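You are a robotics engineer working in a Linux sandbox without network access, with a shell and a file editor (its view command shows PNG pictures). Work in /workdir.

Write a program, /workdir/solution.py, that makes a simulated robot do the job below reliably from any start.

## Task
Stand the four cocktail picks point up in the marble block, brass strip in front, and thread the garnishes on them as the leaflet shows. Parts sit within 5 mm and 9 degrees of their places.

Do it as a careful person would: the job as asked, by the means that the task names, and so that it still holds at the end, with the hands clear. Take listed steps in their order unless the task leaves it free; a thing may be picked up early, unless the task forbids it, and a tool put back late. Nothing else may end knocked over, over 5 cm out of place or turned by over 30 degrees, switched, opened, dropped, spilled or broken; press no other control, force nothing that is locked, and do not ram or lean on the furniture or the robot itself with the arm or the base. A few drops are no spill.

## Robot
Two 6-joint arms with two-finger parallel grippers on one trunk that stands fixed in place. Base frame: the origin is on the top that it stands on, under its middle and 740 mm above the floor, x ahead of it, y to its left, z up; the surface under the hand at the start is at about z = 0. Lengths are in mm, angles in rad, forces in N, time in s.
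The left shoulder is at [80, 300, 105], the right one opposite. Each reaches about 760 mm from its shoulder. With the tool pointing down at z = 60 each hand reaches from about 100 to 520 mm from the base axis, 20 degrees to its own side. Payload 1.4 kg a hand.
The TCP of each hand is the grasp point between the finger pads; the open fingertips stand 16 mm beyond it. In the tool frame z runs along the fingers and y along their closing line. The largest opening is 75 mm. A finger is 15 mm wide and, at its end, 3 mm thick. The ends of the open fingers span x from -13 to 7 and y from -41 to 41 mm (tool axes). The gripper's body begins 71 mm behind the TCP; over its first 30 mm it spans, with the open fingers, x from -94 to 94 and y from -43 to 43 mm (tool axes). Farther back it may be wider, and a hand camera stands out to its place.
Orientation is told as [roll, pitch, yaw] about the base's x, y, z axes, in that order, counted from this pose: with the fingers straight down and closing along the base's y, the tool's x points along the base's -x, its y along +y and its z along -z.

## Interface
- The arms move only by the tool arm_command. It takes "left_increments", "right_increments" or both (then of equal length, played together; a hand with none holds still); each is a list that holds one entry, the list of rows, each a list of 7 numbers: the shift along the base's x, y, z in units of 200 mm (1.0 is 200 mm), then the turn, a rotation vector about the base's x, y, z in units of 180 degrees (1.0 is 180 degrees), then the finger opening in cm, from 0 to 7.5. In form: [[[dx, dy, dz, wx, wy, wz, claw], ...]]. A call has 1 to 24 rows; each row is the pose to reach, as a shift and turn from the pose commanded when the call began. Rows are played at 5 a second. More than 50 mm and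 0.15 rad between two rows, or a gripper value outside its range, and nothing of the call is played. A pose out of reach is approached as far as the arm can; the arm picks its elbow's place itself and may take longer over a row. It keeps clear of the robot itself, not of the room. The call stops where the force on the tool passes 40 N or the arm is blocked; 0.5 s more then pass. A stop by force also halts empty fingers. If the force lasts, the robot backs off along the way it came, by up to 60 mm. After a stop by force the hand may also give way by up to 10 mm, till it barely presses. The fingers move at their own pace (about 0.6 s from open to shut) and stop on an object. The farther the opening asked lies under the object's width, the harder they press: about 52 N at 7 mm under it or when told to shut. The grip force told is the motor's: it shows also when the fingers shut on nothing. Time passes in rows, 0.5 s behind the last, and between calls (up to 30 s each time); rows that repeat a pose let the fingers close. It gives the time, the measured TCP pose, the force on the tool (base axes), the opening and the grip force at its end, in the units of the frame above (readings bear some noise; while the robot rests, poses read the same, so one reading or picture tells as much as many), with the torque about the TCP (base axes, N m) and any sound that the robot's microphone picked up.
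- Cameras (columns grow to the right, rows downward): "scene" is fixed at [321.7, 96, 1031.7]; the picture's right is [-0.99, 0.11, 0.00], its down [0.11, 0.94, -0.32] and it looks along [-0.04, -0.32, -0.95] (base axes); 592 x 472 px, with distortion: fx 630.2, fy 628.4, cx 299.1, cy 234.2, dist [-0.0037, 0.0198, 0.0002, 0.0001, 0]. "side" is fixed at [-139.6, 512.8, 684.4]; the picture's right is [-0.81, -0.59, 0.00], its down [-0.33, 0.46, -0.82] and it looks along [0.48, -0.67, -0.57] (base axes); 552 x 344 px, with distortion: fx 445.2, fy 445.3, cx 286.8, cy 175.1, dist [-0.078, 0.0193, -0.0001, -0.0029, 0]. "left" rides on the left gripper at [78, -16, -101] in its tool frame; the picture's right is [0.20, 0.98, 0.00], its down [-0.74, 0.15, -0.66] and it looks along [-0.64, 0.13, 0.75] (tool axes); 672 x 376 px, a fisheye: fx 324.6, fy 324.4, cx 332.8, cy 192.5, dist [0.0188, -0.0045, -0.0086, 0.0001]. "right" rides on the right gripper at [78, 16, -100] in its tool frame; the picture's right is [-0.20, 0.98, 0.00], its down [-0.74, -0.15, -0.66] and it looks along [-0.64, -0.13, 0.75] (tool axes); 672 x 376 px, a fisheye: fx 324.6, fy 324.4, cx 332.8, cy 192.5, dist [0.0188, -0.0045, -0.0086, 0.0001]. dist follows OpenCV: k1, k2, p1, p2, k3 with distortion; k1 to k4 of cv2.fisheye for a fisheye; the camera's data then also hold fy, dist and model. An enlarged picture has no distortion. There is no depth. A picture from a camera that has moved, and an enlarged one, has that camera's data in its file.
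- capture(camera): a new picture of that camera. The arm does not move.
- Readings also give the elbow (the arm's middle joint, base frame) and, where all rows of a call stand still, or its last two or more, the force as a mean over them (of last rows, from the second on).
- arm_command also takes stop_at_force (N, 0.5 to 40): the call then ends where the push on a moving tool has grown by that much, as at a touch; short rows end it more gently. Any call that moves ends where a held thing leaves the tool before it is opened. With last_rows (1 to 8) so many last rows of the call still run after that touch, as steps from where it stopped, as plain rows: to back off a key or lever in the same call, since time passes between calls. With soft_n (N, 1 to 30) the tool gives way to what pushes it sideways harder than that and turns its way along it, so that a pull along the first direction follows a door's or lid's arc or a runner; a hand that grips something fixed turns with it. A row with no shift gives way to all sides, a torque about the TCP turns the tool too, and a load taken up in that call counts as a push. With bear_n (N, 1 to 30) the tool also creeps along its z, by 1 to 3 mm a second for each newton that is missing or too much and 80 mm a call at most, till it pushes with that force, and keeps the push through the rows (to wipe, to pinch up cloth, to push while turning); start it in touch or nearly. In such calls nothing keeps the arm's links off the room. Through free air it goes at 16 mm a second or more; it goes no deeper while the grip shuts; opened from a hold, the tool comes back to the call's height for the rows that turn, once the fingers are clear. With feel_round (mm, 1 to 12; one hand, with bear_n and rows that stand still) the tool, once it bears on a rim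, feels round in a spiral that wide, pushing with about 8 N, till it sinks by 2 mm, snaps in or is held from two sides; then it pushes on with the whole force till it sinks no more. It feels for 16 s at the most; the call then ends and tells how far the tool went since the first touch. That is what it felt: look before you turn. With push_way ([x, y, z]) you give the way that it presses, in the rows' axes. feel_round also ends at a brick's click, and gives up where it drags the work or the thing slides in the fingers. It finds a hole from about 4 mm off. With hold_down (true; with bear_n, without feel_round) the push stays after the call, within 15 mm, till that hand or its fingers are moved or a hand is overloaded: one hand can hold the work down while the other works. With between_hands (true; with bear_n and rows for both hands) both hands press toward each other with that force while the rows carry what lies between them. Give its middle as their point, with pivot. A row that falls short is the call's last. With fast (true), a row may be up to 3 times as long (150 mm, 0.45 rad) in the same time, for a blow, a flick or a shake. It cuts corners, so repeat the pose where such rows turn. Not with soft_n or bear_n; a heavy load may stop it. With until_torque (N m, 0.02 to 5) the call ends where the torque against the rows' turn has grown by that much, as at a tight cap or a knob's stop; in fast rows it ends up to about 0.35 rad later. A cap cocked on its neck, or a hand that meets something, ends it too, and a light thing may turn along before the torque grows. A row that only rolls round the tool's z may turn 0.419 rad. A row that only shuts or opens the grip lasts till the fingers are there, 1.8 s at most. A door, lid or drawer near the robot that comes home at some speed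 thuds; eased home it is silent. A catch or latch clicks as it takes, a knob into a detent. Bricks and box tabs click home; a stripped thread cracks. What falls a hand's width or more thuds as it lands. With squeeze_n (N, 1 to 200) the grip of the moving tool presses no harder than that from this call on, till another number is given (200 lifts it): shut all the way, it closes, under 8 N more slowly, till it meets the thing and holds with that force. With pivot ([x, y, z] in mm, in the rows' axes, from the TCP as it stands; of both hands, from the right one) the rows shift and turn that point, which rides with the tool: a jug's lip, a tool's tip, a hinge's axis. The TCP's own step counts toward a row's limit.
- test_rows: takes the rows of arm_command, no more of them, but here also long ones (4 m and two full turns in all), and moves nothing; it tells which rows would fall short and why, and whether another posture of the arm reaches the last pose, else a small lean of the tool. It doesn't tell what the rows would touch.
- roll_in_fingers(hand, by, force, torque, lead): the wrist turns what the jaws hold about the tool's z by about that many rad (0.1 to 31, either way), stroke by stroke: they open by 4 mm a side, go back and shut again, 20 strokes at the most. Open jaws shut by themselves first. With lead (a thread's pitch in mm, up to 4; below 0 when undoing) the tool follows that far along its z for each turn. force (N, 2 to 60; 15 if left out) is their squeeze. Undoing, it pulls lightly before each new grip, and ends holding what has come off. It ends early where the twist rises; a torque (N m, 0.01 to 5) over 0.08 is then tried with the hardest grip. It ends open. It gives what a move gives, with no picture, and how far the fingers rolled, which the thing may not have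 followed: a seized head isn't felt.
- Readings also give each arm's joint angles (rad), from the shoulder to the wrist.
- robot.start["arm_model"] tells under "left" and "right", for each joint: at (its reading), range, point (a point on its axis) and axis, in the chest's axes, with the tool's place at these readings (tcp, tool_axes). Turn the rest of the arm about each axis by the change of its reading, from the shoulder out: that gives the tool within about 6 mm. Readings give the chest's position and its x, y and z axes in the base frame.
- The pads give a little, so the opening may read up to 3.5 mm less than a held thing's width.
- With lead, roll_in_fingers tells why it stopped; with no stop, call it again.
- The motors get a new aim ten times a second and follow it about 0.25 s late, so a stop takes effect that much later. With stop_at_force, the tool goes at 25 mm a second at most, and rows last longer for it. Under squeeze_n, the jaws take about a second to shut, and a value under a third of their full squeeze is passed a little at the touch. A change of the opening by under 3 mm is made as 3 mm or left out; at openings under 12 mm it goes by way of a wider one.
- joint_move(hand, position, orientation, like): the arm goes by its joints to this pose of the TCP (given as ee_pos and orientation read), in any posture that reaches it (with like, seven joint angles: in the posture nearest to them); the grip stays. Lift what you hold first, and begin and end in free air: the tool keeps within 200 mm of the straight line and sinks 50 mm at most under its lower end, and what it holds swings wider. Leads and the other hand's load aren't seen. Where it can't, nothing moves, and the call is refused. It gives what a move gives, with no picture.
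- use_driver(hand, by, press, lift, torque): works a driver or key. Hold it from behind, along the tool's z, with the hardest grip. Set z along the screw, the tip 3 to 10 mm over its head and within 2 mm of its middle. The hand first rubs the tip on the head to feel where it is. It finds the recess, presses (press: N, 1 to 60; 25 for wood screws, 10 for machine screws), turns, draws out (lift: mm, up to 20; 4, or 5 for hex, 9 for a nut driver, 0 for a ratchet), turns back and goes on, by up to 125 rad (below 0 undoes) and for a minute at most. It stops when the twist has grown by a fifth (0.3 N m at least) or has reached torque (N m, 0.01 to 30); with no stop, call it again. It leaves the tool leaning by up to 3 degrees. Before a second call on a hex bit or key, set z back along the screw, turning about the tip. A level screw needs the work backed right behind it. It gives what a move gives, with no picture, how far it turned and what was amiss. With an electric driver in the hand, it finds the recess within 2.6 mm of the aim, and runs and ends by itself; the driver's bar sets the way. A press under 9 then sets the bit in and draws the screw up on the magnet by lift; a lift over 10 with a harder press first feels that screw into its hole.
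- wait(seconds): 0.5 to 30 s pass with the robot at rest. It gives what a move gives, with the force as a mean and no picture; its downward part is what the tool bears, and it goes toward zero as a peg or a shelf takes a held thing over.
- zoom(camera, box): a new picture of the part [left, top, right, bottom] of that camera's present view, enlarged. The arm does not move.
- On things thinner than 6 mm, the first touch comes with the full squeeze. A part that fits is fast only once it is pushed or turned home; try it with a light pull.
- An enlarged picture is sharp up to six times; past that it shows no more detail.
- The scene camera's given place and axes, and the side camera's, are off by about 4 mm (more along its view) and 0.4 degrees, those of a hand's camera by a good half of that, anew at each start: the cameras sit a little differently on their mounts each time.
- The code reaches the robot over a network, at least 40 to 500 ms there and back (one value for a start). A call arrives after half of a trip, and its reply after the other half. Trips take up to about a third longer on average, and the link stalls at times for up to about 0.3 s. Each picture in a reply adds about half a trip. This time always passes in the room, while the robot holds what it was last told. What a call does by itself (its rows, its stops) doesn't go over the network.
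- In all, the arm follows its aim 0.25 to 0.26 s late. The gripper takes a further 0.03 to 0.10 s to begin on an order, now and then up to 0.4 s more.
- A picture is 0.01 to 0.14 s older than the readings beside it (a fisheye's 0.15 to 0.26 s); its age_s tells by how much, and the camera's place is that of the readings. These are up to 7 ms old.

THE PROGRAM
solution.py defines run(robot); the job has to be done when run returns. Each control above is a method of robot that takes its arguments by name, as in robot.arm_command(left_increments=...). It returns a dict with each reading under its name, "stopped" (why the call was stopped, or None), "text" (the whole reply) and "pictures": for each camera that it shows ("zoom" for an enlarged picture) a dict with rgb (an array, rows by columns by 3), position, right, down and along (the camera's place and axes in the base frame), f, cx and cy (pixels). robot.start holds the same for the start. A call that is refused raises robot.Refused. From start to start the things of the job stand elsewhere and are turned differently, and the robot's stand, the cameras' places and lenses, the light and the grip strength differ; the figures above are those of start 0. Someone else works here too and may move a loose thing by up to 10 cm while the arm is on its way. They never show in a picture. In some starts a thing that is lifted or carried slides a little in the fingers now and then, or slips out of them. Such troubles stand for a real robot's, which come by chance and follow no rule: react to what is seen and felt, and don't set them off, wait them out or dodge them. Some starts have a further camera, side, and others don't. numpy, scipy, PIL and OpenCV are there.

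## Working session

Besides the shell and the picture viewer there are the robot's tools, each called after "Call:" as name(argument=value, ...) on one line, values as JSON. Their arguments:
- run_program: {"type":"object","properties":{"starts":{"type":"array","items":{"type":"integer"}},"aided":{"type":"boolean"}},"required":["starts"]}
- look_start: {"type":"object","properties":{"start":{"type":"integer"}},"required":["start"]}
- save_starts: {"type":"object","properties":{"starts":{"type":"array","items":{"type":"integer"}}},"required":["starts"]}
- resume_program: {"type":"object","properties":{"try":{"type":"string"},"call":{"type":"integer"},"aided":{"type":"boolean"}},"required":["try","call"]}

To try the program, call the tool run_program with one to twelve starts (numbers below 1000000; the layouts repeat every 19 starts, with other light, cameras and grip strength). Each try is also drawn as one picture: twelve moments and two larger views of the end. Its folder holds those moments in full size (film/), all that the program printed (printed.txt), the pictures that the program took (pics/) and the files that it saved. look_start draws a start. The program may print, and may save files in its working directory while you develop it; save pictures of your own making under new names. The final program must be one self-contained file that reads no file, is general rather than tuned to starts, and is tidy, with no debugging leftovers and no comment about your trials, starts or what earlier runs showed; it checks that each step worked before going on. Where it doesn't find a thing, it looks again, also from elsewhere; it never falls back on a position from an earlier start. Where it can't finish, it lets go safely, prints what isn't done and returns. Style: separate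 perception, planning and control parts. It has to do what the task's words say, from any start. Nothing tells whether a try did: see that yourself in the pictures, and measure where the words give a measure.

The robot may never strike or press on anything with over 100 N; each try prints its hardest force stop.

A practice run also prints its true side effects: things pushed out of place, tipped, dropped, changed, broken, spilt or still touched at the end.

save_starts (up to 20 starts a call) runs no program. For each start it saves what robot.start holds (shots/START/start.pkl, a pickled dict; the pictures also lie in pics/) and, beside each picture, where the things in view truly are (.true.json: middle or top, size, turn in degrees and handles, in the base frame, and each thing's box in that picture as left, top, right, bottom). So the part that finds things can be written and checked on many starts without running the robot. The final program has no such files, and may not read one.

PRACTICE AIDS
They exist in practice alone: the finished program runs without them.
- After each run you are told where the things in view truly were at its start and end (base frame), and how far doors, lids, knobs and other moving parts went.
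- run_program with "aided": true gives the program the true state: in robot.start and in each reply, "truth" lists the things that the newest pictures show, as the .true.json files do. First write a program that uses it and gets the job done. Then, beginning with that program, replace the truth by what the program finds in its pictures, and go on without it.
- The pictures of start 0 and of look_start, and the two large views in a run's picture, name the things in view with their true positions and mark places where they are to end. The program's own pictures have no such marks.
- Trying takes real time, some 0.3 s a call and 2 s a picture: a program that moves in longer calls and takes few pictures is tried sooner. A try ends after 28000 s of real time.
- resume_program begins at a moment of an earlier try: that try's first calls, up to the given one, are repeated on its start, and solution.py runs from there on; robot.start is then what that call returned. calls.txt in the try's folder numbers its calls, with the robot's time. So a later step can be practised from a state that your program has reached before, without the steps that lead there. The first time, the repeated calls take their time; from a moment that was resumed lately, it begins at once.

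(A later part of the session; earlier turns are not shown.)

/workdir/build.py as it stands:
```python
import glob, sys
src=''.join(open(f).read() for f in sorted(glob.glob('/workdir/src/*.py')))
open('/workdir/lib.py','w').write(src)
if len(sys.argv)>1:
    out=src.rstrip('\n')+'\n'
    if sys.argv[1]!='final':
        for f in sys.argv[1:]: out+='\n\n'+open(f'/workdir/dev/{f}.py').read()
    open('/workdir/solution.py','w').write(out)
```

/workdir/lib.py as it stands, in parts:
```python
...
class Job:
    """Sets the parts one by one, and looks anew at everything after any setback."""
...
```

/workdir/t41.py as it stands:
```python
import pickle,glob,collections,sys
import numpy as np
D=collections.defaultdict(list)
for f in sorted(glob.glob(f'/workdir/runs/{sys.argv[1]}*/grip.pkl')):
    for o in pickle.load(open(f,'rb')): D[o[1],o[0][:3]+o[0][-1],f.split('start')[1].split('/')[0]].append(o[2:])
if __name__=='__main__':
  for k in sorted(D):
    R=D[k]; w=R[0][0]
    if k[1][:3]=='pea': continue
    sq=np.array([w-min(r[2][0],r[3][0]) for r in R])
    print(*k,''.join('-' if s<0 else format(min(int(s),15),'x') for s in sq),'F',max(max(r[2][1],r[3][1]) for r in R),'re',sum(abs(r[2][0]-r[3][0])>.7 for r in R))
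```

```bash
cd /workdir && cat src/f_plan.py src/g_arm.py
```

```text
# ======================================================================================
# Planning
# ======================================================================================

CLEAR_HEIGHT = 145.0  # whatever the hand carries passes over the picks' points at this height
LIFT = 28.0  # a thing is lifted straight up by this much
AMPLE_ROOM, LINK_RADIUS, BODY_RADIUS = 15.0, 50.0, 41.0
NEAREST_WRIST, LEAST_SLACK, AMPLE_SLACK = 70.0, 0.04, 0.15
SURVEY_STATIONS = [  # the arm's bearing, reach and height, the hand's heading from that bearing, and its tilt
    (0, 330, 165, 0, 15), (8, 330, 175, -45, 5), (12, 250, 240, -45, 0), (15, 240, 165, -90, -10),
    (5, 170, 190, -15, 0), (22, 210, 240, 80, -10), (15, 300, 165, 85, 10), (25, 330, 165, 40, 20),
    (25, 250, 280, -10, 0), (25, 300, 165, -90, 20), (30, 190, 165, -85, 10), (35, 160, 165, -10, 0),
    (45, 240, 200, 40, -10), (62, 260, 215, -25, 0), (60, 190, 165, -65, 0), (54, 300, 240, -80, 0),
    (40, 340, 165, -35, 20), (20, 330, 165, 0, 32)]

LOOKOUT = np.array([225.0, 205.0, 245.0])  # the left hand's post

Choice = namedtuple("Choice", "merit plan")
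Surroundings = namedtuple("Surroundings", "points right_limit heading")


def upright_holds(shape):
    """Poses of a standing thing in the tilted tool's frame: a pick held by its shaft, a garnish low down."""
    heights = (COLLAR_TOP + 6, COLLAR_TOP + 28) if shape is PICK else (min(shape.height / 5, 4),)
    for (rank, height), tilt in product(enumerate(heights), range(20, 44, 3)):
        axes = tool_axes(0.0, tilt * DEG)
        yield Choice(-rank - abs(tilt - 28) / 5, Pose([-1.5, 0, height] - axes @ FINGER_CORNER, axes).inverse())


def bearing(way):
    return np.arctan2(way[1], way[0])


def open_heading(place):
    """The right hand's heading at which the left camera sees in between its fingers."""
    return bearing(LOOKOUT - place) - 125 * DEG


def grip_width(shape):
    return 2 * SHAFT_RADIUS if shape is PICK else shape.width


def free_opening(shape):
    return np.clip(grip_width(shape) + 14, 22, 61)


def hand_distance(tool, opening, points, most):
    """How near the hand and its camera come to the points, if that is less than the most."""
    points = points[length(points - tool.outward([0, 0, -70])) < 160 + most]
    for part in (*hand_things(tool, opening), Thing(HAND_CAMERA, tool)):
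        near = part.pose.inward(points)
        near = near[part.shape.bounds.distance(near) < most]
        most = min(solid.distance(near).min(initial=most) for solid in part.shape.solids)
    return most


class Planner:
    """Chooses tool poses that the arm reaches and that keep it clear of everything else."""

    def __init__(self, calibration):
        self.calibration, self.kinematics = calibration, calibration.kinematics
        self.base = self.kinematics.pivots[0]

    def slack(self, postures):
        """How far the postures are from a joint's limit; none is left where the wrist is nearly over the base."""
        wrist_reach = length((self.kinematics.chain(postures)[1][..., 3, :] - self.base)[..., :2])
        return self.kinematics.slack(self.calibration.motors(postures)) * (wrist_reach > NEAREST_WRIST)

    def raised(self, pose, z):
        """The pose at another height, leaning or also moved away from the base if the wrist needs that."""
        outward = unit((pose.p - self.base) * [1, 1, 0])
        axes = turn(np.arange(0, 40, 2)[:, None] * DEG * np.cross(outward, UP)) @ pose.R
        for shift in range(0, 140, 15):
            place = np.array([*pose.p[:2], z]) + shift * outward
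            good = self.slack(self.kinematics.solve(Pose(place, axes))) > LEAST_SLACK
            if good.any():
                return Pose(place, axes[good.argmax()])
        raise Setback("no pose in reach above the place")

    def survey_poses(self, lowest):
        """Poses above everything from which the hand camera sees the work area from all sides."""
        return [self.raised(Pose(self.base + reach * turn(angle * DEG * UP)[:, 0],
                                 tool_axes((angle + heading) * DEG, tilt * DEG)), max(height, lowest))
                for angle, reach, height, heading, tilt in SURVEY_STATIONS]

    def lookout_pose(self, place):
        """The left hand's pose from which its camera sees the place between the open fingers."""
        return self.raised(Pose(LOOKOUT, tool_axes(bearing(place - LOOKOUT) - 2 * DEG, 32 * DEG)), LOOKOUT[2])

    def surroundings(self, thing, others, heading):
        """Points on all that stands round the thing, the y beyond which there may be a wall, and the best heading."""
        marks = self.calibration.landmarks[self.calibration.landmarks[:, 2] > 45]
        crowded = (length(marks[:, None] - marks) < 25).sum(1) > 4
        skins = [other.pose.outward(other.shape.skin) for other in others if length((other.pose.p - thing.pose.p)[:2]) > 10]
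        rightmost = np.vstack([thing.pose.outward(thing.shape.skin), *skins])[:, 1].min()
        return Surroundings(np.vstack([marks[crowded], *skins]), min(self.base[1] - 105, rightmost - 45), heading)

    def room(self, posture, opening, surroundings):
        """The least room that the arm has, in this posture, to its surroundings and to the robot's own body."""
        tool, pivots, _ = self.kinematics.chain(posture)
        hand = corners(*hand_things(tool, opening), Thing(HAND_CAMERA, tool))
        room = min(AMPLE_ROOM, min(hand[:, 1].min(), pivots[2:, 1].min() - LINK_RADIUS) - surroundings.right_limit)
        low = surroundings.points[:, 2] < 14  # only the fingertips come near these, and need less room
        room = hand_distance(tool, opening, surroundings.points[~low], room)
        room = 2.5 * hand_distance(tool, opening, surroundings.points[low], room / 2.5)
        tool, pivots, _ = self.kinematics.chain(self.calibration.motors(posture))
        mast, column, upper_arm = (0 * UP, 450 * UP), (self.base * [1, 1, 0], self.base), pivots[1:3]
        body = np.vstack([np.linspace(*ends, 25) for ends in (mast, column, upper_arm)])
        return hand_distance(tool, opening, body, room + BODY_RADIUS) - BODY_RADIUS

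    def best_spin(self, thing, hold, rise, surroundings):
        """Of the poses in which the thing looks the same, the best to have it in this hold, and its merit.

        The hand has room and reach there and up to the rise above.
        """
        spins = np.arange(0, 360, 90 if thing.shape.yaws else 7.5)[:, None] * DEG * UP
        poses = thing.pose @ Pose(0 * spins, turn(spins))
        tools = (poses @ hold.inverse()).shifted([[0 * UP], [rise * UP]])
        postures = self.kinematics.solve(tools)
        slack = self.slack(postures).min(0)
        ease = 1 - AMPLE_SLACK / slack.clip(0.005, AMPLE_SLACK) - 3 * wrap(tools.yaw - surroundings.heading) ** 2
        best = Choice(-np.inf, None)
        for index in np.argsort(-ease):
            if slack[index] > 0 and ease[index] > best.merit:
                room = min(self.room(posture, free_opening(thing.shape), surroundings) for posture in postures[:, index])
                merit = ease[index] + 3 * (1 - AMPLE_ROOM / max(room, 1))
                if room > 1 and merit > best.merit:
                    best = Choice(merit, Pose(poses.p[index], poses.R[index]))
        return best

    def taking(self, thing, goal, rise, others):
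        """A hold that serves both here and at the goal, and the thing's pose as spun for it."""
        placed, best = Thing(thing.shape, goal), Choice(-np.inf, None)
        here = self.surroundings(thing, others, bearing(thing.pose.p - self.base))
        there = self.surroundings(placed, others, open_heading(goal.p))
        for merit, hold in upright_holds(thing.shape):
            spin = self.best_spin(thing, hold, LIFT, here)
            merit += spin.merit + self.best_spin(placed, hold, rise, there).merit
            if merit > best.merit:
                best = Choice(merit, (hold, spin.plan))
        return best.plan

    def setting(self, held, goal, rise, others):
        """The axes in which the held thing is best set at the goal."""
        placed = Thing(held.shape, goal)
        pose = self.best_spin(placed, held.pose, rise, self.surroundings(placed, others, open_heading(goal.p))).plan
        if pose is None:
            raise Setback(f"no way to set the {held.shape.name} as it is held")
        return pose.R


# ======================================================================================
# Control
# ======================================================================================

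class Arm:
    """Moves an arm. Poses are true ones; the calibration turns them into what the motors are told."""

    TRAIL = np.array([5, 10, 8.5, 6.5, 7, 5]) * 1e-3  # how far a moving joint stays behind its aim
    SHOULDER, ELBOW, PITCH, YAW = 1, 2, 3, 4
    ROW_SHIFT, ROW_TURN = 45.0, 0.135

    def __init__(self, robot, side):
        self.robot, self.side, self.kinematics = robot, side, Kinematics(robot.start, side)
        mount = self._read_pose(robot.start).inverse() @ camera_pose(robot.start["pictures"][side])
        self.calibration = Calibration(self.kinematics, mount)
        self.motors, self.play = self.kinematics.home, np.zeros(6)
        self._read(robot.start)
        self.aim, self.claw, self.squeeze = self.motors, min(self.opening, 75.0), 30

    @property
    def joints(self):
        return self.calibration.joints(self.motors, self.play)

    @property
    def tool(self):
        return self.kinematics.pose(self.joints)

    def _read_pose(self, reply):
        axes = Rotation.from_euler("xyz", reply[f"{self.side}_orientation"]).as_matrix() @ FINGERS_DOWN
        return Pose(reply[f"{self.side}_ee_pos"], axes)

    def _read(self, reply):
        angles = np.array(reply[f"{self.side}_joint angles"])[Kinematics.JOINTS]
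        motors = (angles + self.kinematics.solve(self._read_pose(reply), angles)) / 2
        self.play = np.clip(self.play + (motors - self.motors) / Calibration.PLAY, -1, 1)
        self.motors, self.opening = motors, reply[f"{self.side}_opening"]

    def _play_rows(self, aims, **options):
        """Gives the motors these aims, one a row. Tells whether all were played."""
        aims = np.clip(aims, self.kinematics.low + 0.005, self.kinematics.high - 0.005)
        for first in range(0, len(aims), 24):
            start, poses = self.kinematics.pose(self.aim), self.kinematics.pose(aims[first:first + 24])
            rows = np.c_[(poses.p - start.p) / 200, turn_between(start.R, poses.R) / np.pi,
                         np.full(len(poses.p), self.claw / 10)]
            reply = self.robot.arm_command(**{f"{self.side}_increments": [rows.tolist()]}, squeeze_n=self.squeeze, **options)
            self._read(reply)
            if reply["stopped"] or "out of reach" in reply["text"]:
                self.aim = self.motors
                return False
            self.aim = aims[first:first + 24][-1]
        return True

    def _follow(self, postures, **options):
        """Goes through the postures, with each moving joint's aim ahead by as much as it trails."""
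        offset = self.motors - self.calibration.motors(self.joints)
        aims, lead, last = [self.aim], self.aim - self.motors, self.motors
        for motors in self.calibration.motors(postures) + offset:
            share = np.clip((np.abs(motors - self.motors) - 0.002) / 0.006, 0, 1)
            share = np.minimum(share, np.abs(motors - last) / 0.002)
            lead, last = lead + share * (np.sign(motors - last) * self.TRAIL - lead), motors
            aim = motors + lead
            before, after = self.kinematics.pose(aims[-1]), self.kinematics.pose(aim)
            rows = max(length(after.p - before.p) / self.ROW_SHIFT, length(turn_between(before.R, after.R)) / self.ROW_TURN)
            aims.extend(np.linspace(aims[-1], aim, int(rows) + 2)[1:])
        return self._play_rows(aims[1:] + aims[-1:], **options)

    def _line(self, start, pose, step):
        """The postures on the straight way from the start posture to the pose."""
        first = self.kinematics.pose(start)
        rotation = turn_between(first.R, pose.R)
        shares = np.linspace(0, 1, int(max(length(pose.p - first.p) / step, length(rotation) / 0.1)) + 2)[1:, None]
        postures = self.kinematics.solve(Pose(first.p + shares * (pose.p - first.p), turn(shares * rotation) @ first.R), start)
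        if self.kinematics.slack(self.calibration.motors(postures)).min() < -0.03:
            raise Setback("the way is out of reach")
        return postures

    def _arc(self, start, pose):
        """The postures on a way by the joints to the pose, which nowhere sinks under both ends."""
        end, first = self.kinematics.solve(pose), self.kinematics.pose(start)
        rows = max(length(pose.p - first.p) / 28, length(turn_between(first.R, pose.R)) / 0.09)
        shares = (1 - np.cos(np.linspace(0, np.pi, int(rows) + 2)[1:, None])) / 2
        postures = start + shares * (end - start)
        for _ in range(3):
            tools, pivots, axes = self.kinematics.chain(postures)
            rise = np.cross(axes[:, 1], tools.p - pivots[:, 1])[:, 2]
            postures[:, 1] += (min(first.p[2], pose.p[2]) - tools.p[:, 2]).clip(0) / rise
        return postures

    def travel(self, above, below=None):
        """Swings over to a pose, and goes straight down from there if a second one is given."""
        postures = self._arc(self.joints, above)
        if below is not None:
            postures = np.vstack([postures, self._line(postures[-1], below, 20)])
        if not self._follow(postures):
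            raise Setback("the arm was stopped on its way")

    def glide(self, pose, step=12.0, **options):
        """Goes straight to the pose. Tells whether nothing stopped it."""
        return self._follow(self._line(self.joints, pose, step), **options)

    def _levers(self, point):
        """Where a point that rides on the tool is, and how each joint moves it."""
        tool, pivots, axes = self.kinematics.chain(self.joints)
        return tool.outward(point), np.cross(axes, tool.outward(point) - pivots)

    def settle(self, point, place, tolerance, by_dipping=False):
        """Brings a point that rides on the tool to the place, or to where a dip takes it there.

        The wrist does most of this, as its joints slip in the finest steps.
        """
        joints = [self.SHOULDER if by_dipping else self.ELBOW, self.PITCH, self.YAW]
        for _ in range(10):
            here, levers = self._levers(point)
            way = np.zeros(6)
            way[joints] = np.linalg.solve(levers[joints] @ levers[joints].T + 200 * np.eye(3), levers[joints] @ (place - here))
            way[self.SHOULDER] = 0
            if length(way @ levers) < tolerance:
                return True
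            way[length(way[:, None] * levers) < tolerance / 2] = 0
            push = np.maximum((self.aim - self.motors) * np.sign(way), 0.6 * self.TRAIL) + np.abs(way).clip(0.0015, 0.04)
            self._play_rows([np.where(way != 0, self.motors + np.sign(way) * push, self._relaxed())] * 2)
        return False

    def _relaxed(self):
        """An aim under which no joint slips any further."""
        return self.motors + 0.6 * (self.aim - self.motors)

    def dip(self, point, z):
        """Lowers a point that rides on the tool by the shoulder alone, so that it keeps to its arc."""
        here, levers = self._levers(point)
        start, end = self._relaxed(), self._relaxed()
        way = (z - here[2]) / levers[self.SHOULDER, 2]
        end[self.SHOULDER] = self.motors[self.SHOULDER] + way + np.sign(way) * self.TRAIL[self.SHOULDER]
        self._play_rows([*np.linspace(start, end, 7)[1:], end], stop_at_force=25)

    def holds(self, width):
        """Whether the fingers are shut on something about this wide."""
        return self.claw == 0 and max(0.85 * width - 2, 1.0) < self.opening < width + 1.5

    def fingers(self, opening):
        self.claw = opening
        self._play_rows([self._relaxed()] * 5)

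    def grip(self, width):
        """Shuts the fingers, which may take a while under a light squeeze. Tells whether they hold."""
        for _ in range(3):
            self.fingers(0)
            if self.opening < width + 0.3:
                break
        return self.holds(width)
```

```bash
cd /workdir && cat src/h_job.py; cat dev/log.py
```

```text
# ======================================================================================
# The job
# ======================================================================================

class Job:
    """Sets the parts one by one, and looks anew at everything after any setback."""

    ATTEMPTS = 5  # for each part
    PICK_SQUEEZE, FOOD_SQUEEZE = 30, 1  # N

    def __init__(self, robot):
        self.arm = Arm(robot, "right")
        self.calibration = self.arm.calibration
        self.eye, self.lookout = Eye(robot, self.arm), Eye(robot, Arm(robot, "left"))
        self.planner, self.scene = Planner(self.calibration), Scene()
        self.held = None  # the thing in the fingers, in the tool's frame
        self.calibrated = False

    def run(self):
        failures, must_look = 0, True
        while self.scene.missing() and failures < self.ATTEMPTS:
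            try:
                if must_look:
                    self.survey()
                    must_look = False
                    continue
                seat, shape = self.scene.missing()[0]
                if self.held is None:
                    self.fetch(seat, shape)
                self.put(seat, shape)
                failures = 0
            except Setback:
                failures, must_look = failures + 1, True
                if self.held is not None and not self.arm.holds(grip_width(self.held.shape)):
                    self.held = None

    # ---- getting about

    def clear_height(self):
        """The TCP's height at which the hand and its load pass over everything."""
        hang = 0.0 if self.held is None else length(self.held.pose.p)
        return CLEAR_HEIGHT + max(hang, 20.0)

    def rise(self):
        if self.arm.tool.p[2] < self.clear_height() - 8:
            self.arm.glide(self.planner.raised(self.arm.tool, self.clear_height()), 15)

    def go_over(self, pose):
        self.rise()
        self.arm.travel(self.planner.raised(pose, max(self.clear_height(), pose.p[2])), pose)

    def survey(self):
        self.rise()
        if self.held is None:
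            self.arm.claw = 14
        views = []
        for pose in self.planner.survey_poses(self.clear_height()):
            self.arm.travel(pose)
            views.append(self.eye.look())
        if not self.calibrated:
            for view in views:
                self.calibration.add(view, view.motors, view.play)
            self.calibrated = self.calibration.adjust() > 500
        for view in views:
            self.eye.locate(view)
        self.scene.take_in(Survey(views))
        self.post_lookout()

    def post_lookout(self):
        """Brings the left hand's camera to its post, and learns from the block where it truly stands."""
        lookout, block, planner = self.lookout, self.scene.block, Planner(self.lookout.calibration)
        lookout.arm.glide(planner.raised(lookout.arm.tool, LOOKOUT[2]), 25)
        lookout.arm.travel(planner.lookout_pose(block.pose.p))
        others = [*self.scene.things(without=block), *hand_things(self.arm.tool, self.arm.opening)]
        lookout.orient(lookout.look(), block, others, 10, 0.045, 60)
        lookout.orient(lookout.look(corners(block)), block, others, 4, 0.005, 6)

    # ---- looking closely

    def remeasure(self, thing, level, height, others, lean=0.005):
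        points = corners(thing)
        if thing.shape is PICK:
            points[:, 2] = points[:, 2].clip(20, 90)
        return measured(loosened(thing, level, height, 0.03, lean), self.eye.look(points), others)

    def check_seat(self, seat):
        """Measures the held thing and what it goes on or in, with both hand cameras."""
        scene, stack = self.scene, self.scene.stacks[seat]
        held = self.held._replace(pose=self.arm.tool @ self.held.pose)
        hole = scene.hole(seat)
        if stack:
            near = self.eye.look(held.pose.p + np.outer([40, -60], UP))
        else:
            near = self.eye.look(np.array([held.pose.p + 55 * UP, hole - 10 * UP]))
            scene.block = measured(loosened(scene.block, 1.2, 0.6, 0.002, 0.001), near, [held])
        side = self.lookout.look(np.array([held.pose.p + (30 if stack else 50) * UP, hole - 10 * UP]))
        self.lookout.orient(side, scene.block, [held, *near.screens, *sum(scene.stacks, [])], 0.3, 0.004)
        held = triangulated(slid(loosened(held, 0.5, 0, 0.01, 0.005), 2.0, 0.08), near, side, [scene.block, *stack[1:]])
        self.held = held._replace(pose=self.arm.tool.inverse() @ held.pose)
        if stack:
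            stack[0] = triangulated(loosened(scene.seated_pick(seat), 0.8, 0, 0, 0.04), near, side, [held, scene.block, *stack[1:]])

    # ---- taking a part

    def fetch(self, seat, shape):
        """Takes the farthest loose thing of this shape that there is a grip for."""
        scene = self.scene
        for thing in sorted(scene.loose, key=lambda thing: -length(thing.pose.p - self.planner.base)):
            if thing.shape is shape:
                plan = self.planner.taking(thing, scene.goal(seat), self.stroke(seat), scene.things(without=thing))
                if plan is not None:
                    scene.loose = [other for other in scene.loose if other is not thing]
                    return self.take(Thing(shape, plan[1]), plan[0])
        raise Setback(f"no {shape.name} is seen that can be gripped")

    def take(self, thing, hold):
        arm, shape, others = self.arm, thing.shape, self.scene.things()
        self.rise()
        arm.claw = free_opening(shape)
        grip = thing.pose @ hold.inverse()
        self.go_over(self.planner.raised(grip, grip.p[2] + 45))
        thing = self.remeasure(thing, 2.0, 1.2, others)
        arm.squeeze = self.PICK_SQUEEZE if shape is PICK else self.FOOD_SQUEEZE
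        arm.glide((thing.pose @ hold.inverse()).shifted(4 * UP))
        thing = self.remeasure(thing, 0.5, 0.4, others)
        arm.settle(FINGER_CORNER, (thing.pose @ hold.inverse()).outward(FINGER_CORNER), 1.0)
        if not arm.grip(grip_width(shape)):
            arm.fingers(free_opening(shape))
            raise Setback(f"the fingers did not close on the {shape.name}")
        self.held = as_gripped(thing, arm.tool, arm.opening)
        arm.glide(arm.tool.shifted(LIFT * UP))

    # ---- setting a part

    def stroke(self, seat):
        """How far a part goes straight down to its place."""
        return (self.scene.mouth(seat) - self.scene.goal(seat).p)[2] + 28

    def carrying(self, axes, place):
        """The tool's pose that has the held thing in these axes with its foot at the place."""
        return Pose(place, axes) @ self.held.pose.inverse()

    def put(self, seat, shape):
        arm, scene = self.arm, self.scene
        axes = self.planner.setting(self.held, scene.goal(seat), self.stroke(seat), scene.things())
        self.go_over(self.carrying(axes, scene.mouth(seat) + 28 * UP))
        for _ in range(3):
            self.check_seat(seat)
            arm.glide(self.carrying(axes, scene.mouth(seat) + 8 * UP))
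            arm.settle(self.held.pose.p, scene.mouth(seat), 0.9, by_dipping=True)
            self.check_seat(seat)
            arm.settle(self.held.pose.p, scene.mouth(seat), 0.45 if shape is PICK else 0.7, by_dipping=True)
            arm.dip(self.held.pose.p, scene.mouth(seat)[2] - 10)
            self.check_seat(seat)
            miss = arm.tool.outward(self.held.pose.p) - scene.mouth(seat)
            if miss[2] < -5 and length(miss[:2]) < MOUTH_RADIUS:
                break
            arm.glide(self.carrying(axes, scene.mouth(seat) + 28 * UP))
        else:
            raise Setback(f"the {shape.name} did not go in")
        arm.glide(self.carrying(axes, scene.goal(seat).p + 3 * UP), 8, stop_at_force=12)
        self.check_seat(seat)
        if shape is not PICK:
            arm.settle(self.held.pose.p, scene.goal(seat).p + 3 * UP, 1.0)
        arm.fingers(free_opening(shape) - 2)
        self.held = None
        scene.stacks[seat].append(self.remeasure(Thing(shape, scene.goal(seat)), 1.5, 1.0, scene.things(), 0.04))


def run(robot):
    job = Job(robot)
    job.run()
    job.rise()
    for seat, shape in job.scene.missing():
        print(f"Not done: the {shape.name} at seat {seat + 1}")
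import pickle, time, traceback
np.set_printoptions(precision=1, suppress=True, linewidth=200)
LOG = []; VIEWS = {}; NOTE = []; JOB = []; CALLS = [0]
def note(*a): NOTE.append(f'{CALLS[0]} ' + ' '.join(str(x) for x in a))
class Rec:
    def __init__(s, robot):
        s.r = robot; s.start = robot.start; s.Refused = robot.Refused; s.truth = None
        LOG.append(('start', {}, {k: v for k, v in robot.start.items()}))
    def __getattr__(s, n):
        def f(**k):
            r = getattr(s.r, n)(**k); CALLS[0] += 1
            LOG.append((n, k, {a: b for a, b in r.items() if a != 'pictures'}))
            if r.get('pictures'): s.truth = r.get('truth')
            if r.get('stopped'): note('STOPPED', r['stopped'])
            extra = [l for l in r['text'].split('\n') if not l.startswith(('clock', 'left', 'right_', 'chest', 'right joints allow', 'truth'))]
            if extra and n == 'arm_command': note('TEXT', ' / '.join(extra)[:300])
            return r
        return f
def plain(t): return (t.shape.name, t.pose.p, t.pose.R, t.doubt)
def _wrap():
    global measure
    init = View.__init__
    def vinit(self, picture, pose=None):
        init(self, picture, pose); self.n = CALLS[0]
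        VIEWS[self.n] = dict(picture=dict(picture, rgb=cv2.imencode('.png', picture['rgb'][:, :, ::-1])[1]), truth=JOB[0].truth)
    View.__init__ = vinit
    loc = Eye.locate
    def locate(self, view):
        loc(self, view); VIEWS[view.n].update(side=self.arm.side, motors=view.motors, play=view.play, opening=view.opening, tool=(view.tool.p, view.tool.R), pose=(view.pose.p, view.pose.R))
    Eye.locate = locate
    m = measure
    def measure(thing, views, others=(), *a, **k):
        out, su = m(thing, views, others, *a, **k)
        LOG.append(('measure', dict(before=plain(thing), views=[v.n for v in views], others=[plain(o) for o in others], by=traceback.extract_stack()[-2].name), dict(after=plain(out), support=su)))
        if len(views) == 1 or su > 0.2:
            H = turn(JOB[1].arm.tool.yaw * UP)
            note('  fit', traceback.extract_stack()[-2].name[:7], thing.shape.name, f'{su:.2f}', out.pose.p, 'd', (out.pose.p - thing.pose.p) @ H, 'lean', (out.pose.axis @ H)[:2] / DEG)
        return out, su
    for name in ('glide', 'settle', 'travel', 'fingers', 'dip'):
        def mk(name, f):
            def g(self, *a, **k):
                c = CALLS[0]; r = f(self, *a, **k); last = [l for l in LOG if l[0] == 'arm_command'][-1][2]
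                if name == 'fingers': note(' fingers', a, k, '->', self.opening, last['right_grasp_force'])
                elif name in ('settle', 'dip'):
                    if name == 'settle': self.dev_place = a[1]
                    note(' ' + name, CALLS[0] - c, r, a[1], 'err', (self.tool.outward(a[0]) - self.dev_place) @ turn(self.tool.yaw * UP), 'F', last['right_force'], 'op', self.opening)
                else:
                    pose = [x for x in a if isinstance(x, Pose)][-1]; H = turn(pose.yaw * UP)
                    pt = JOB[1].held.pose.p if JOB[1].held else FINGER_CORNER
                    note(' ' + name, CALLS[0] - c, r, pose.outward(pt), 'err', (self.tool.outward(pt) - pose.outward(pt)) @ H, 'F', last['right_force'], 'op', self.opening)
                return r
            return g
        setattr(Arm, name, mk(name, getattr(Arm, name)))
    ji = Job.__init__
    def jinit(self, robot): JOB.append(self); ji(self, robot)
    Job.__init__ = jinit
    tk = Job.take
    def take(self, thing, hold):
        g = thing.pose @ hold.inverse(); note('== TAKE', thing.shape.name, thing.pose.p, 'tilt', round(np.arccos(-g.R[2, 2]) / DEG), 'heading', round(g.yaw / DEG)); return tk(self, thing, hold)
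    Job.take = take
    st = Planner.setting
    def setting(self, held, *a):
        r = st(self, held, *a); note('== PUT', held.shape.name, 'heading', round(Pose(0, r @ held.pose.R.T).yaw / DEG)); return r
    Planner.setting = setting
    ti = Scene.take_in
    def take_in(self, survey):
        ti(self, survey); note('== SURVEY', [len(s) for s in self.stacks], [t.shape.name[:3] for t in self.loose])
    Scene.take_in = take_in
    si = Setback.__init__
    def sinit(self, *a): si(self, *a); note('SETBACK', *a)
    Setback.__init__ = sinit
_wrap()
_run = run
def run(robot):
    JOB.append(Rec(robot)); t = time.time(); c = time.process_time()
    try: _run(JOB[0])
    except Exception: note(traceback.format_exc()); print(traceback.format_exc()[-100:])
    finally:
        pickle.dump(dict(log=LOG, views=VIEWS, errors=JOB[1].calibration.errors, landmarks=JOB[1].calibration.landmarks), open('log.pkl', 'wb'))
        open('notes.txt', 'w').write('\n'.join(NOTE) + '\n')
        print('calls', CALLS[0], 'real', round(time.time() - t), 'cpu', round(time.process_time() - c), 'setbacks', [n.replace(' SETBACK','')[:60] for n in NOTE if 'SETBACK' in n or 'STOPPED' in n][:5])
```

```bash
cd /workdir && cat dev/probe.py && cat t43.py t44.py && python3 t43.py 023 | tail -40
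```

```text
def run(robot):
    job = Job(robot); job.post_lookout = lambda: None
    job.survey()
    arm = job.arm; out = []
    S = [('N200', 0.7, 200), ('N4', 3.7, 200), ('N1', 0.7, 1)]
    def cmd(claws, dy=0, **k):
        d = dy * arm.tool.R[:, 1] / 200
        r = robot.arm_command(right_increments=[[[*d, 0, 0, 0, max(c, 0) / 10] for c in claws]], **k); arm._read(r)
        return r['right_opening'], r['right_grasp_force'], r['clock']
    for i, shape in enumerate((ORANGE, LIME, ORANGE)):
        def grip(w):
            arm.squeeze = 200; arm.fingers(w + 10); base = None
            for rep in range(90):
                name, pre, sq = S[rep % 3]
                o0 = cmd([w + pre], squeeze_n=sq)
                a = cmd([0] * 5, squeeze_n=1)
                out.append((shape.name + str(i), name, w, o0, a, a))
                cmd([w + 11], squeeze_n=200)
                if w - a[0] - a[1] / 1.4 > 2.9: break
            arm.aim = arm.aim if not any(l[2].get('stopped') for l in LOG[-270:]) else arm.motors
            raise Setback('p')
        arm.grip = grip
        try: job.fetch(1, shape)
        except Setback: NOTE.pop()
    pickle.dump(out, open('grip.pkl', 'wb'))
    job.rise()
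Scene.goal = lambda self, seat: self.block.pose @ Pose(BLOCK_SEATS[seat] + 44 * UP)
from t41 import *
for k in sorted(D):
    R=D[k]; w=R[0][0]
    sq=np.array([w-r[2][0] for r in R]); F=np.array([r[2][1] for r in R])
    h=lambda a:''.join('-' if s<0 else format(min(int(s+.5),15),'x') for s in a)
    print(*k,f'pre {np.median([r[1][0]-w for r in R]):.1f}',h(sq[:40]),'F',h(F[:40]))
from t41 import *
for k in sorted(D):
    if eval(sys.argv[2]):
        R=D[k][:int(sys.argv[3])]; w=R[0][0]
        if len(sys.argv)>4: R=sorted(R,key=lambda r:r[1][0])
        print(*k,' '.join(f'{r[1][0]-w:.1f}>{w-r[2][0]:.1f}/{r[2][1]}' for r in R))
N1 ora0 1003 pre 0.7 23313 F 34313
N1 ora0 1008 pre 0.6 122211211321123234445654 F 122211111321123346756731
N1 ora0 101 pre 0.7 34324355 F 24212253
N1 ora0 1020 pre 0.7 232121335 F 232131313
N1 ora0 1023 pre 0.6 3333433334423442423327 F 1121422224412430412316
N1 ora2 1003 pre -0.6 434433534 F 413411523
N1 ora2 1008 pre 0.8 325 F 334
N1 ora2 101 pre -0.6 22148 F 2425f
N1 ora2 1020 pre 1.1 334353334333333333233333333544 F 214142224111111221111112222444
N1 ora2 1023 pre 0.8 6333543365 F f111622263
N200 lim1 1003 pre 0.9 345 F 444
N200 lim1 1008 pre 0.7 433333334 F 734331101
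N200 lim1 101 pre 0.4 3333 F 5544
N200 lim1 1020 pre 0.9 2 F 4
N200 lim1 1023 pre 0.6 43332333333335654 F 54432333344215651
N200 ora0 1003 pre 0.7 322238 F 32133f
N200 ora0 1008 pre 0.8 333333333322333233233384 F 3333333433324433442322f1
N200 ora0 101 pre 0.7 333333335 F 211222114
N200 ora0 1020 pre 0.7 332333333 F 333333342
N200 ora0 1023 pre 0.9 33333333333333332223235 F 22222212122211111102111
N200 ora2 1003 pre 0.6 3332323238 F 312121102f
N200 ora2 1008 pre 0.4 3324 F 5441
N200 ora2 101 pre 0.7 332326 F 533412
N200 ora2 1020 pre 0.9 332223333234333333233333323333 F 231112212124211212112122122121
N200 ora2 1023 pre 0.6 33233533355 F 32121321142
N4 lim1 1003 pre 3.5 438 F f1f
N4 lim1 1008 pre 3.3 33333444 F 43313222
N4 lim1 101 pre 4.0 3337 F 4343
N4 lim1 1020 pre 3.5 7 F 3
N4 lim1 1023 pre 3.4 3333333332233555 F 3444243442211334
N4 ora0 1003 pre 3.7 422326 F 532432
N4 ora0 1008 pre 3.9 222332332232232222233355 F 112422431241143233233134
N4 ora0 101 pre 3.8 334333338 F 212112214
N4 ora0 1020 pre 3.6 423342235 F 623352327
N4 ora0 1023 pre 3.8 3333333343333322232222 F 2222122141222211121111
N4 ora2 1003 pre 3.7 3333333236 F 2222122123
N4 ora2 1008 pre 3.5 216 F 31a
N4 ora2 101 pre 3.8 24342 F 36350
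N4 ora2 1020 pre 3.6 323332232232333223232323323333 F 111121121122231211111212212211
N4 ora2 1023 pre 3.8 5333333445 F 6232212243
```

```bash
cd /workdir && ls runs | tail -32 | tr '\n' ' '; ls runs/022*101* ; cat t41.py t42.py t45.py; ls dev
```

```text
019_start202 019_start303 019_start404 019_start505 019_start606 020_start1001 020_start1003 020_start1006 020_start1007 020_start1008 020_start1014 020_start1015 020_start1016 020_start1020 020_start1023 021_start1003 021_start1007 021_start1008 021_start101 021_start1020 021_start1023 021_start606 022_start1003 022_start1007 022_start101 022_start1020 022_start606 023_start1003 023_start1008 023_start101 023_start1020 023_start1023 calls.txt
film
film.png
grip.pkl
log.pkl
notes.txt
pics
printed.txt
solution.py
import pickle,glob,collections,sys
import numpy as np
D=collections.defaultdict(list)
for f in sorted(glob.glob(f'/workdir/runs/{sys.argv[1]}*/grip.pkl')):
    for o in pickle.load(open(f,'rb')): D[o[1],o[0][:3]+o[0][-1],f.split('start')[1].split('/')[0]].append(o[2:])
if __name__=='__main__':
  for k in sorted(D):
    R=D[k]; w=R[0][0]
    if k[1][:3]=='pea': continue
    sq=np.array([w-min(r[2][0],r[3][0]) for r in R])
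    print(*k,''.join('-' if s<0 else format(min(int(s),15),'x') for s in sq),'F',max(max(r[2][1],r[3][1]) for r in R),'re',sum(abs(r[2][0]-r[3][0])>.7 for r in R))
from t41 import *
for k in sorted(D):
    if (k[0][:2]=='s1' and k[1][:3] in('ora','lim') and k[2] in('1020','1003','1007','101')) or k[1:]in(('pea7','1020'),('pea7','1008')):
        R=D[k]; w=R[0][0]
        print(*k,' '.join(f'{r[1][0]-w:.1f}>{w-r[2][0]:.1f}/{r[2][1]}'+(f'>{w-r[3][0]:.1f}/{r[3][1]}' if abs(r[2][0]-r[3][0])>.4 else '') for r in R[:25 if w>30 else 12]), 't',np.round(np.percentile([r[2][2]-r[1][2] for r in R],[0,50,100]),1),np.round(np.percentile([r[3][2]-r[2][2] for r in R],[0,50,100]),1))
import pickle,glob,collections
import numpy as np
B=collections.defaultdict(list)
for d in sorted(glob.glob('runs/021*')):
    L=pickle.load(open(d+'/log.pkl','rb'))['log']
    ask={r['clock']:k['right_increments'][0][-1][6]*10 for n,k,r in L if n=='arm_command'}
    dead=set()
    for name,st,w,o0,a,b in pickle.load(open(d+'/grip.pkl','rb')):
        if st[:2]!='s1' or w<30 or name in dead: continue
        sq=w-min(a[0],b[0])
        B[np.floor((ask[o0[2]]-w)*2)/2].append((sq,b[1],o0[0]-ask[o0[2]]))
        if sq>4.9: dead.add(name)
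for k in sorted(B):
    v=np.array(B[k]); print(k,len(v),'sq',np.percentile(v[:,0],[10,50,90]).round(1),'F',np.percentile(v[:,1],[0,10,50,90]).round(1),'pre',np.percentile(v[:,2],[0,50,100]).round(1),np.sort(v[:,0][v[:,0]>3.8]).round(1))
log.py
probe.py
rest.py
selfc.py
```

```bash
cd /workdir && for r in 018_start* 019_start101 021_start101 022_start101; do for d in runs/$r; do echo "== $d"; awk '/^def run\(robot\):/{n++} n==2' $d/solution.py | sed -n '1,/^import pickle/p' | head -42; break; done; done
```

```text
== runs/018_start101
def run(robot):
    job = Job(robot); job.post_lookout = lambda: None
    job.survey()
    arm = job.arm; f = arm.fingers; out = []
    for shape in (CHERRY, OLIVE, ONION, GINGER, PINEAPPLE, LIME, ORANGE):
        def fingers(opening, **k):
            w = shape.width
            for name, pre, claw, sq in [('w-1', 10, w - 1, 200), ('w-2', 10, w - 2, 200), ('w-2s3', 10, w - 2, 3), ('w-3s2', 10, w - 3, 2), ('s1', 14, 0, 1), ('p3s1', 3, 0, 1), ('s2', 14, 0, 2), ('p3s2', 3, 0, 2)]:
                for rep in range(2):
                    f(w + pre, squeeze_n=200); o0 = arm.opening; f(claw, squeeze_n=sq); a = LOG[-1][2]; arm._play_rows([arm.aim] * 4); b = LOG[-1][2]
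                    out.append((shape.name, name, w, o0, a['right_opening'], a['right_grasp_force'], b['right_opening'], b['right_grasp_force']))
            f(w + 12, squeeze_n=200)
            raise Setback('probe')
        arm.fingers = fingers
        try: job.fetch(1, shape)
        except Setback: pass
    pickle.dump(out, open('grip.pkl', 'wb'))
    job.rise()
Scene.goal = lambda self, seat: self.block.pose @ Pose(BLOCK_SEATS[seat] + 44 * UP)


import pickle, time, traceback
== runs/019_start101
def run(robot):
    job = Job(robot); job.post_lookout = lambda: None
    job.survey()
    arm = job.arm; f = arm.fingers; out = []
    S = [('1.5s1', 1.5, 1), ('1.5s3', 1.5, 3), ('2.2s1', 2.2, 1), ('2.2s3', 2.2, 3), ('shuts1', 99, 1)]
    k0 = int(robot.start['pictures']['scene']['rgb'].sum())
    for i, shape in enumerate((CHERRY, CHERRY, CHERRY, CHERRY, OLIVE, OLIVE, ONION, PINEAPPLE, LIME, ORANGE)):
        name, under, sq = S[(k0 + i) % 5]
        def fingers(opening, **k):
            w = shape.width
            for rep in range(12):
                o0 = arm.opening; f(max(w - under, 0), squeeze_n=sq); a = LOG[-1][2]
                if rep < 2: arm._play_rows([arm.aim] * 4)
                b = LOG[-1][2]
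                out.append((shape.name + str(i), name, w, o0, a['right_opening'], a['right_grasp_force'], b['right_opening'], b['right_grasp_force']))
                arm.claw = w + 14; arm._play_rows([arm.aim] * 2)
            raise Setback('p')
        arm.fingers = fingers
        try: job.fetch(1, shape)
        except Setback: NOTE.pop()
    pickle.dump(out, open('grip.pkl', 'wb'))
    job.rise()
Scene.goal = lambda self, seat: self.block.pose @ Pose(BLOCK_SEATS[seat] + 44 * UP)


import pickle, time, traceback
== runs/021_start101
def run(robot):
    job = Job(robot); job.post_lookout = lambda: None
    job.survey()
    arm = job.arm; out = []
    S = [('s1pure', 1, 0), ('s2pure', 2, 0), ('s3pure', 3, 0), ('s1move', 1, 1), ('s2move', 2, 1)]
    k0 = int(robot.start['pictures']['scene']['rgb'].sum()); rng = np.random.default_rng(k0)
    def cmd(dz, claw, n, **k):
        r = robot.arm_command(right_increments=[[[0, 0, dz / 200, 0, 0, 0, claw / 10]] * n], **k); arm._read(r)
        return r['right_opening'], r['right_grasp_force'], r['clock']
    for i, shape in enumerate((ORANGE, LIME, ORANGE, CHERRY, CHERRY, OLIVE, OLIVE, ONION)):
        name, sq, move = S[(k0 + i) % 5]
        def grip(w):
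            k = dict(squeeze_n=sq) if move else {}
            o0 = cmd(0, w + 11, 2, squeeze_n=sq)
            for rep in range(36 if i < 3 else 18):
                a = cmd(0.6 * move, 0, 5, **k); b = cmd(-0.6 * move, 0, 5, **k)
                out.append((shape.name + str(i), name, w, o0, a, b))
                o0 = cmd(0, w + rng.uniform(7, 11), 2)
            raise Setback('p')
        arm.grip = grip
        try: job.fetch(1, shape)
        except Setback: NOTE.pop()
    pickle.dump(out, open('grip.pkl', 'wb'))
    job.rise()
Scene.goal = lambda self, seat: self.block.pose @ Pose(BLOCK_SEATS[seat] + 44 * UP)


import pickle, time, traceback
== runs/022_start101
def run(robot):
    job = Job(robot); job.post_lookout = lambda: None
    job.survey()
    arm = job.arm; out = []
    S = [('P200', 0.8, 2.4, 200), ('P6', 0.8, 2.4, 6), ('S0.8', 0.8, 99, 1), ('P200b', 1.4, 1.8, 200)]
    k0 = int(robot.start['pictures']['scene']['rgb'].sum())
    def cmd(claws, **k):
        r = robot.arm_command(right_increments=[[[0, 0, 0, 0, 0, 0, max(c, 0) / 10] for c in claws]], **k); arm._read(r)
        return r['right_opening'], r['right_grasp_force'], r['clock']
    for i, shape in enumerate((ORANGE, LIME, ORANGE, CHERRY, OLIVE, ONION, PINEAPPLE)):
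        name, pre, under, sq = S[(k0 + i) % 4]
        if i > 2: pre, under = pre + 0.5, under - 0.5
        def grip(w):
            arm.squeeze = 200; arm.fingers(w + 6)
            for rep in range(50 if i < 3 else 15):
                o0 = cmd([w + 6, w + pre], squeeze_n=200)
                a = cmd([w - under] * 2, squeeze_n=sq)
                out.append((shape.name + str(i), name, w, o0, a, a))
            cmd([w + 8])
            raise Setback('p')
        arm.grip = grip
        try: job.fetch(1, shape)
        except Setback: NOTE.pop()
    pickle.dump(out, open('grip.pkl', 'wb'))
    job.rise()
Scene.goal = lambda self, seat: self.block.pose @ Pose(BLOCK_SEATS[seat] + 44 * UP)


import pickle, time, traceback
```

```bash
cd /workdir && cat > dev/probe.py <<'EOF'
def run(robot):
    import time
    job = Job(robot); arm = job.arm; out = []; sgn = [1]
    def cmd(claws, move=0.0, **k):
        sgn[0] *= -1
        r = robot.arm_command(right_increments=[[[0, 0, sgn[0] * move / 200, 0, 0, 0, max(c, 0) / 10] for c in claws]], **k)
        return r['right_opening'], r['right_grasp_force'], r['clock']
    def wait(s):
        r = robot.wait(seconds=s); return r['right_opening'], r['right_grasp_force'], r['clock']
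    for rep in range(24):
        mode = rep % 4
        seq = [cmd([60, 60], squeeze_n=1)]
        for i in range(4):
            seq.append(cmd([0], [0.6, 2.0, 2.0, 2.0][mode], squeeze_n=1))
            if mode == 2: time.sleep(1.0)
            if mode == 3 and i < 2: seq.append(wait(0.5))
        out.append((mode, seq))
    pickle.dump(out, open('grip.pkl', 'wb'))
EOF
python3 build.py probe log
```

```text
(no output)
```

Call:
run_program(starts=[1003,1020], aided=true)

```text
start 1003: the program ran to its end; ended at 192 s after 132 calls; force stops 0; side effects: none; picture: runs/024_start1003/film.png
truly, at the start (base frame, mm): marble pick block middle [468.0, -241.0, 17.0], turned -90.0 degrees; steel cocktail pick middle [339.0, -509.0, 64.0], turned -76.0 degrees; red cherry middle [269.0, -296.0, 14.0], turned -93.0 degrees; orange wheel middle [323.0, -347.0, 8.0], turned -93.0 degrees; red cherry middle [275.0, -186.0, 14.0], turned -93.0 degrees; steel cocktail pick middle [383.0, -498.0, 64.0], turned -76.0 degrees; candied ginger middle [258.0, -353.0, 11.0], turned -93.0 degrees; lime wheel middle [214.0, -238.0, 8.0], turned -93.0 degrees; red cherry middle [208.0, -350.0, 14.0], turned -93.0 degrees; steel cocktail pick middle [426.0, -487.0, 64.0], turned -76.0 degrees; green olive middle [221.0, -126.0, 16.0], turned -93.0 degrees; pearl onion middle [277.0, -242.0, 13.0], turned -93.0 degrees; green olive middle [333.0, -275.0, 16.0], turned -93.0 degrees; steel cocktail pick middle [470.0, -475.0, 64.0], turned -76.0 degrees; pineapple cube middle [271.0, -129.0, 13.0], turned -93.0 degrees; orange wheel middle [335.0, -142.0, 8.0], turned -93.0 degrees
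truly, at the end (base frame, mm): marble pick block middle [468.0, -241.0, 17.0], turned -90.0 degrees; steel cocktail pick middle [339.0, -509.0, 64.0], turned -76.0 degrees; red cherry middle [269.0, -296.0, 14.0], turned -93.0 degrees; orange wheel middle [323.0, -347.0, 8.0], turned -93.0 degrees; red cherry middle [275.0, -186.0, 14.0], turned -93.0 degrees; steel cocktail pick middle [383.0, -498.0, 64.0], turned -76.0 degrees; candied ginger middle [258.0, -353.0, 11.0], turned -93.0 degrees; lime wheel middle [214.0, -238.0, 8.0], turned -93.0 degrees; red cherry middle [208.0, -350.0, 14.0], turned -93.0 degrees; steel cocktail pick middle [426.0, -487.0, 64.0], turned -76.0 degrees; green olive middle [221.0, -126.0, 16.0], turned -93.0 degrees; pearl onion middle [277.0, -242.0, 13.0], turned -93.0 degrees; green olive middle [333.0, -275.0, 16.0], turned -93.0 degrees; steel cocktail pick middle [470.0, -475.0, 64.0], turned -76.0 degrees; pineapple cube middle [271.0, -129.0, 13.0], turned -93.0 degrees; orange wheel middle [335.0, -142.0, 8.0], turned -93.0 degrees
calls 132 real 143 cpu 0 setbacks []

start 1020: the program ran to its end; ended at 184 s after 132 calls; force stops 0; side effects: none; picture: runs/024_start1020/film.png
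truly, at the start (base frame, mm): marble pick block middle [384.0, -96.0, 17.0], turned -92.0 degrees; steel cocktail pick middle [272.0, -316.0, 64.0], turned -102.0 degrees; red cherry middle [201.0, -127.0, 14.0], turned -95.0 degrees; orange wheel middle [253.0, -179.0, 8.0], turned -95.0 degrees; red cherry middle [210.0, -17.0, 14.0], turned -95.0 degrees; steel cocktail pick middle [316.0, -325.0, 64.0], turned -102.0 degrees; candied ginger middle [188.0, -183.0, 11.0], turned -95.0 degrees; lime wheel middle [148.0, -67.0, 8.0], turned -95.0 degrees; red cherry middle [138.0, -178.0, 14.0], turned -95.0 degrees; steel cocktail pick middle [360.0, -335.0, 64.0], turned -102.0 degrees; green olive middle [158.0, 45.0, 16.0], turned -95.0 degrees; pearl onion middle [211.0, -72.0, 13.0], turned -95.0 degrees; green olive middle [265.0, -107.0, 16.0], turned -95.0 degrees; steel cocktail pick middle [404.0, -344.0, 64.0], turned -102.0 degrees; pineapple cube middle [207.0, 40.0, 13.0], turned -95.0 degrees; orange wheel middle [271.0, 26.0, 8.0], turned -95.0 degrees
truly, at the end (base frame, mm): marble pick block middle [384.0, -96.0, 17.0], turned -92.0 degrees; steel cocktail pick middle [272.0, -316.0, 64.0], turned -102.0 degrees; red cherry middle [201.0, -127.0, 14.0], turned -95.0 degrees; orange wheel middle [253.0, -179.0, 8.0], turned -95.0 degrees; red cherry middle [210.0, -17.0, 14.0], turned -95.0 degrees; steel cocktail pick middle [316.0, -325.0, 64.0], turned -102.0 degrees; candied ginger middle [188.0, -183.0, 11.0], turned -95.0 degrees; lime wheel middle [148.0, -67.0, 8.0], turned -95.0 degrees; red cherry middle [138.0, -178.0, 14.0], turned -95.0 degrees; steel cocktail pick middle [360.0, -335.0, 64.0], turned -102.0 degrees; green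 olive middle [158.0, 45.0, 16.0], turned -95.0 degrees; pearl onion middle [211.0, -72.0, 13.0], turned -95.0 degrees; green olive middle [265.0, -107.0, 16.0], turned -95.0 degrees; steel cocktail pick middle [404.0, -344.0, 64.0], turned -102.0 degrees; pineapple cube middle [207.0, 40.0, 13.0], turned -95.0 degrees; orange wheel middle [271.0, 26.0, 8.0], turned -95.0 degrees
calls 132 real 142 cpu 0 setbacks []
```

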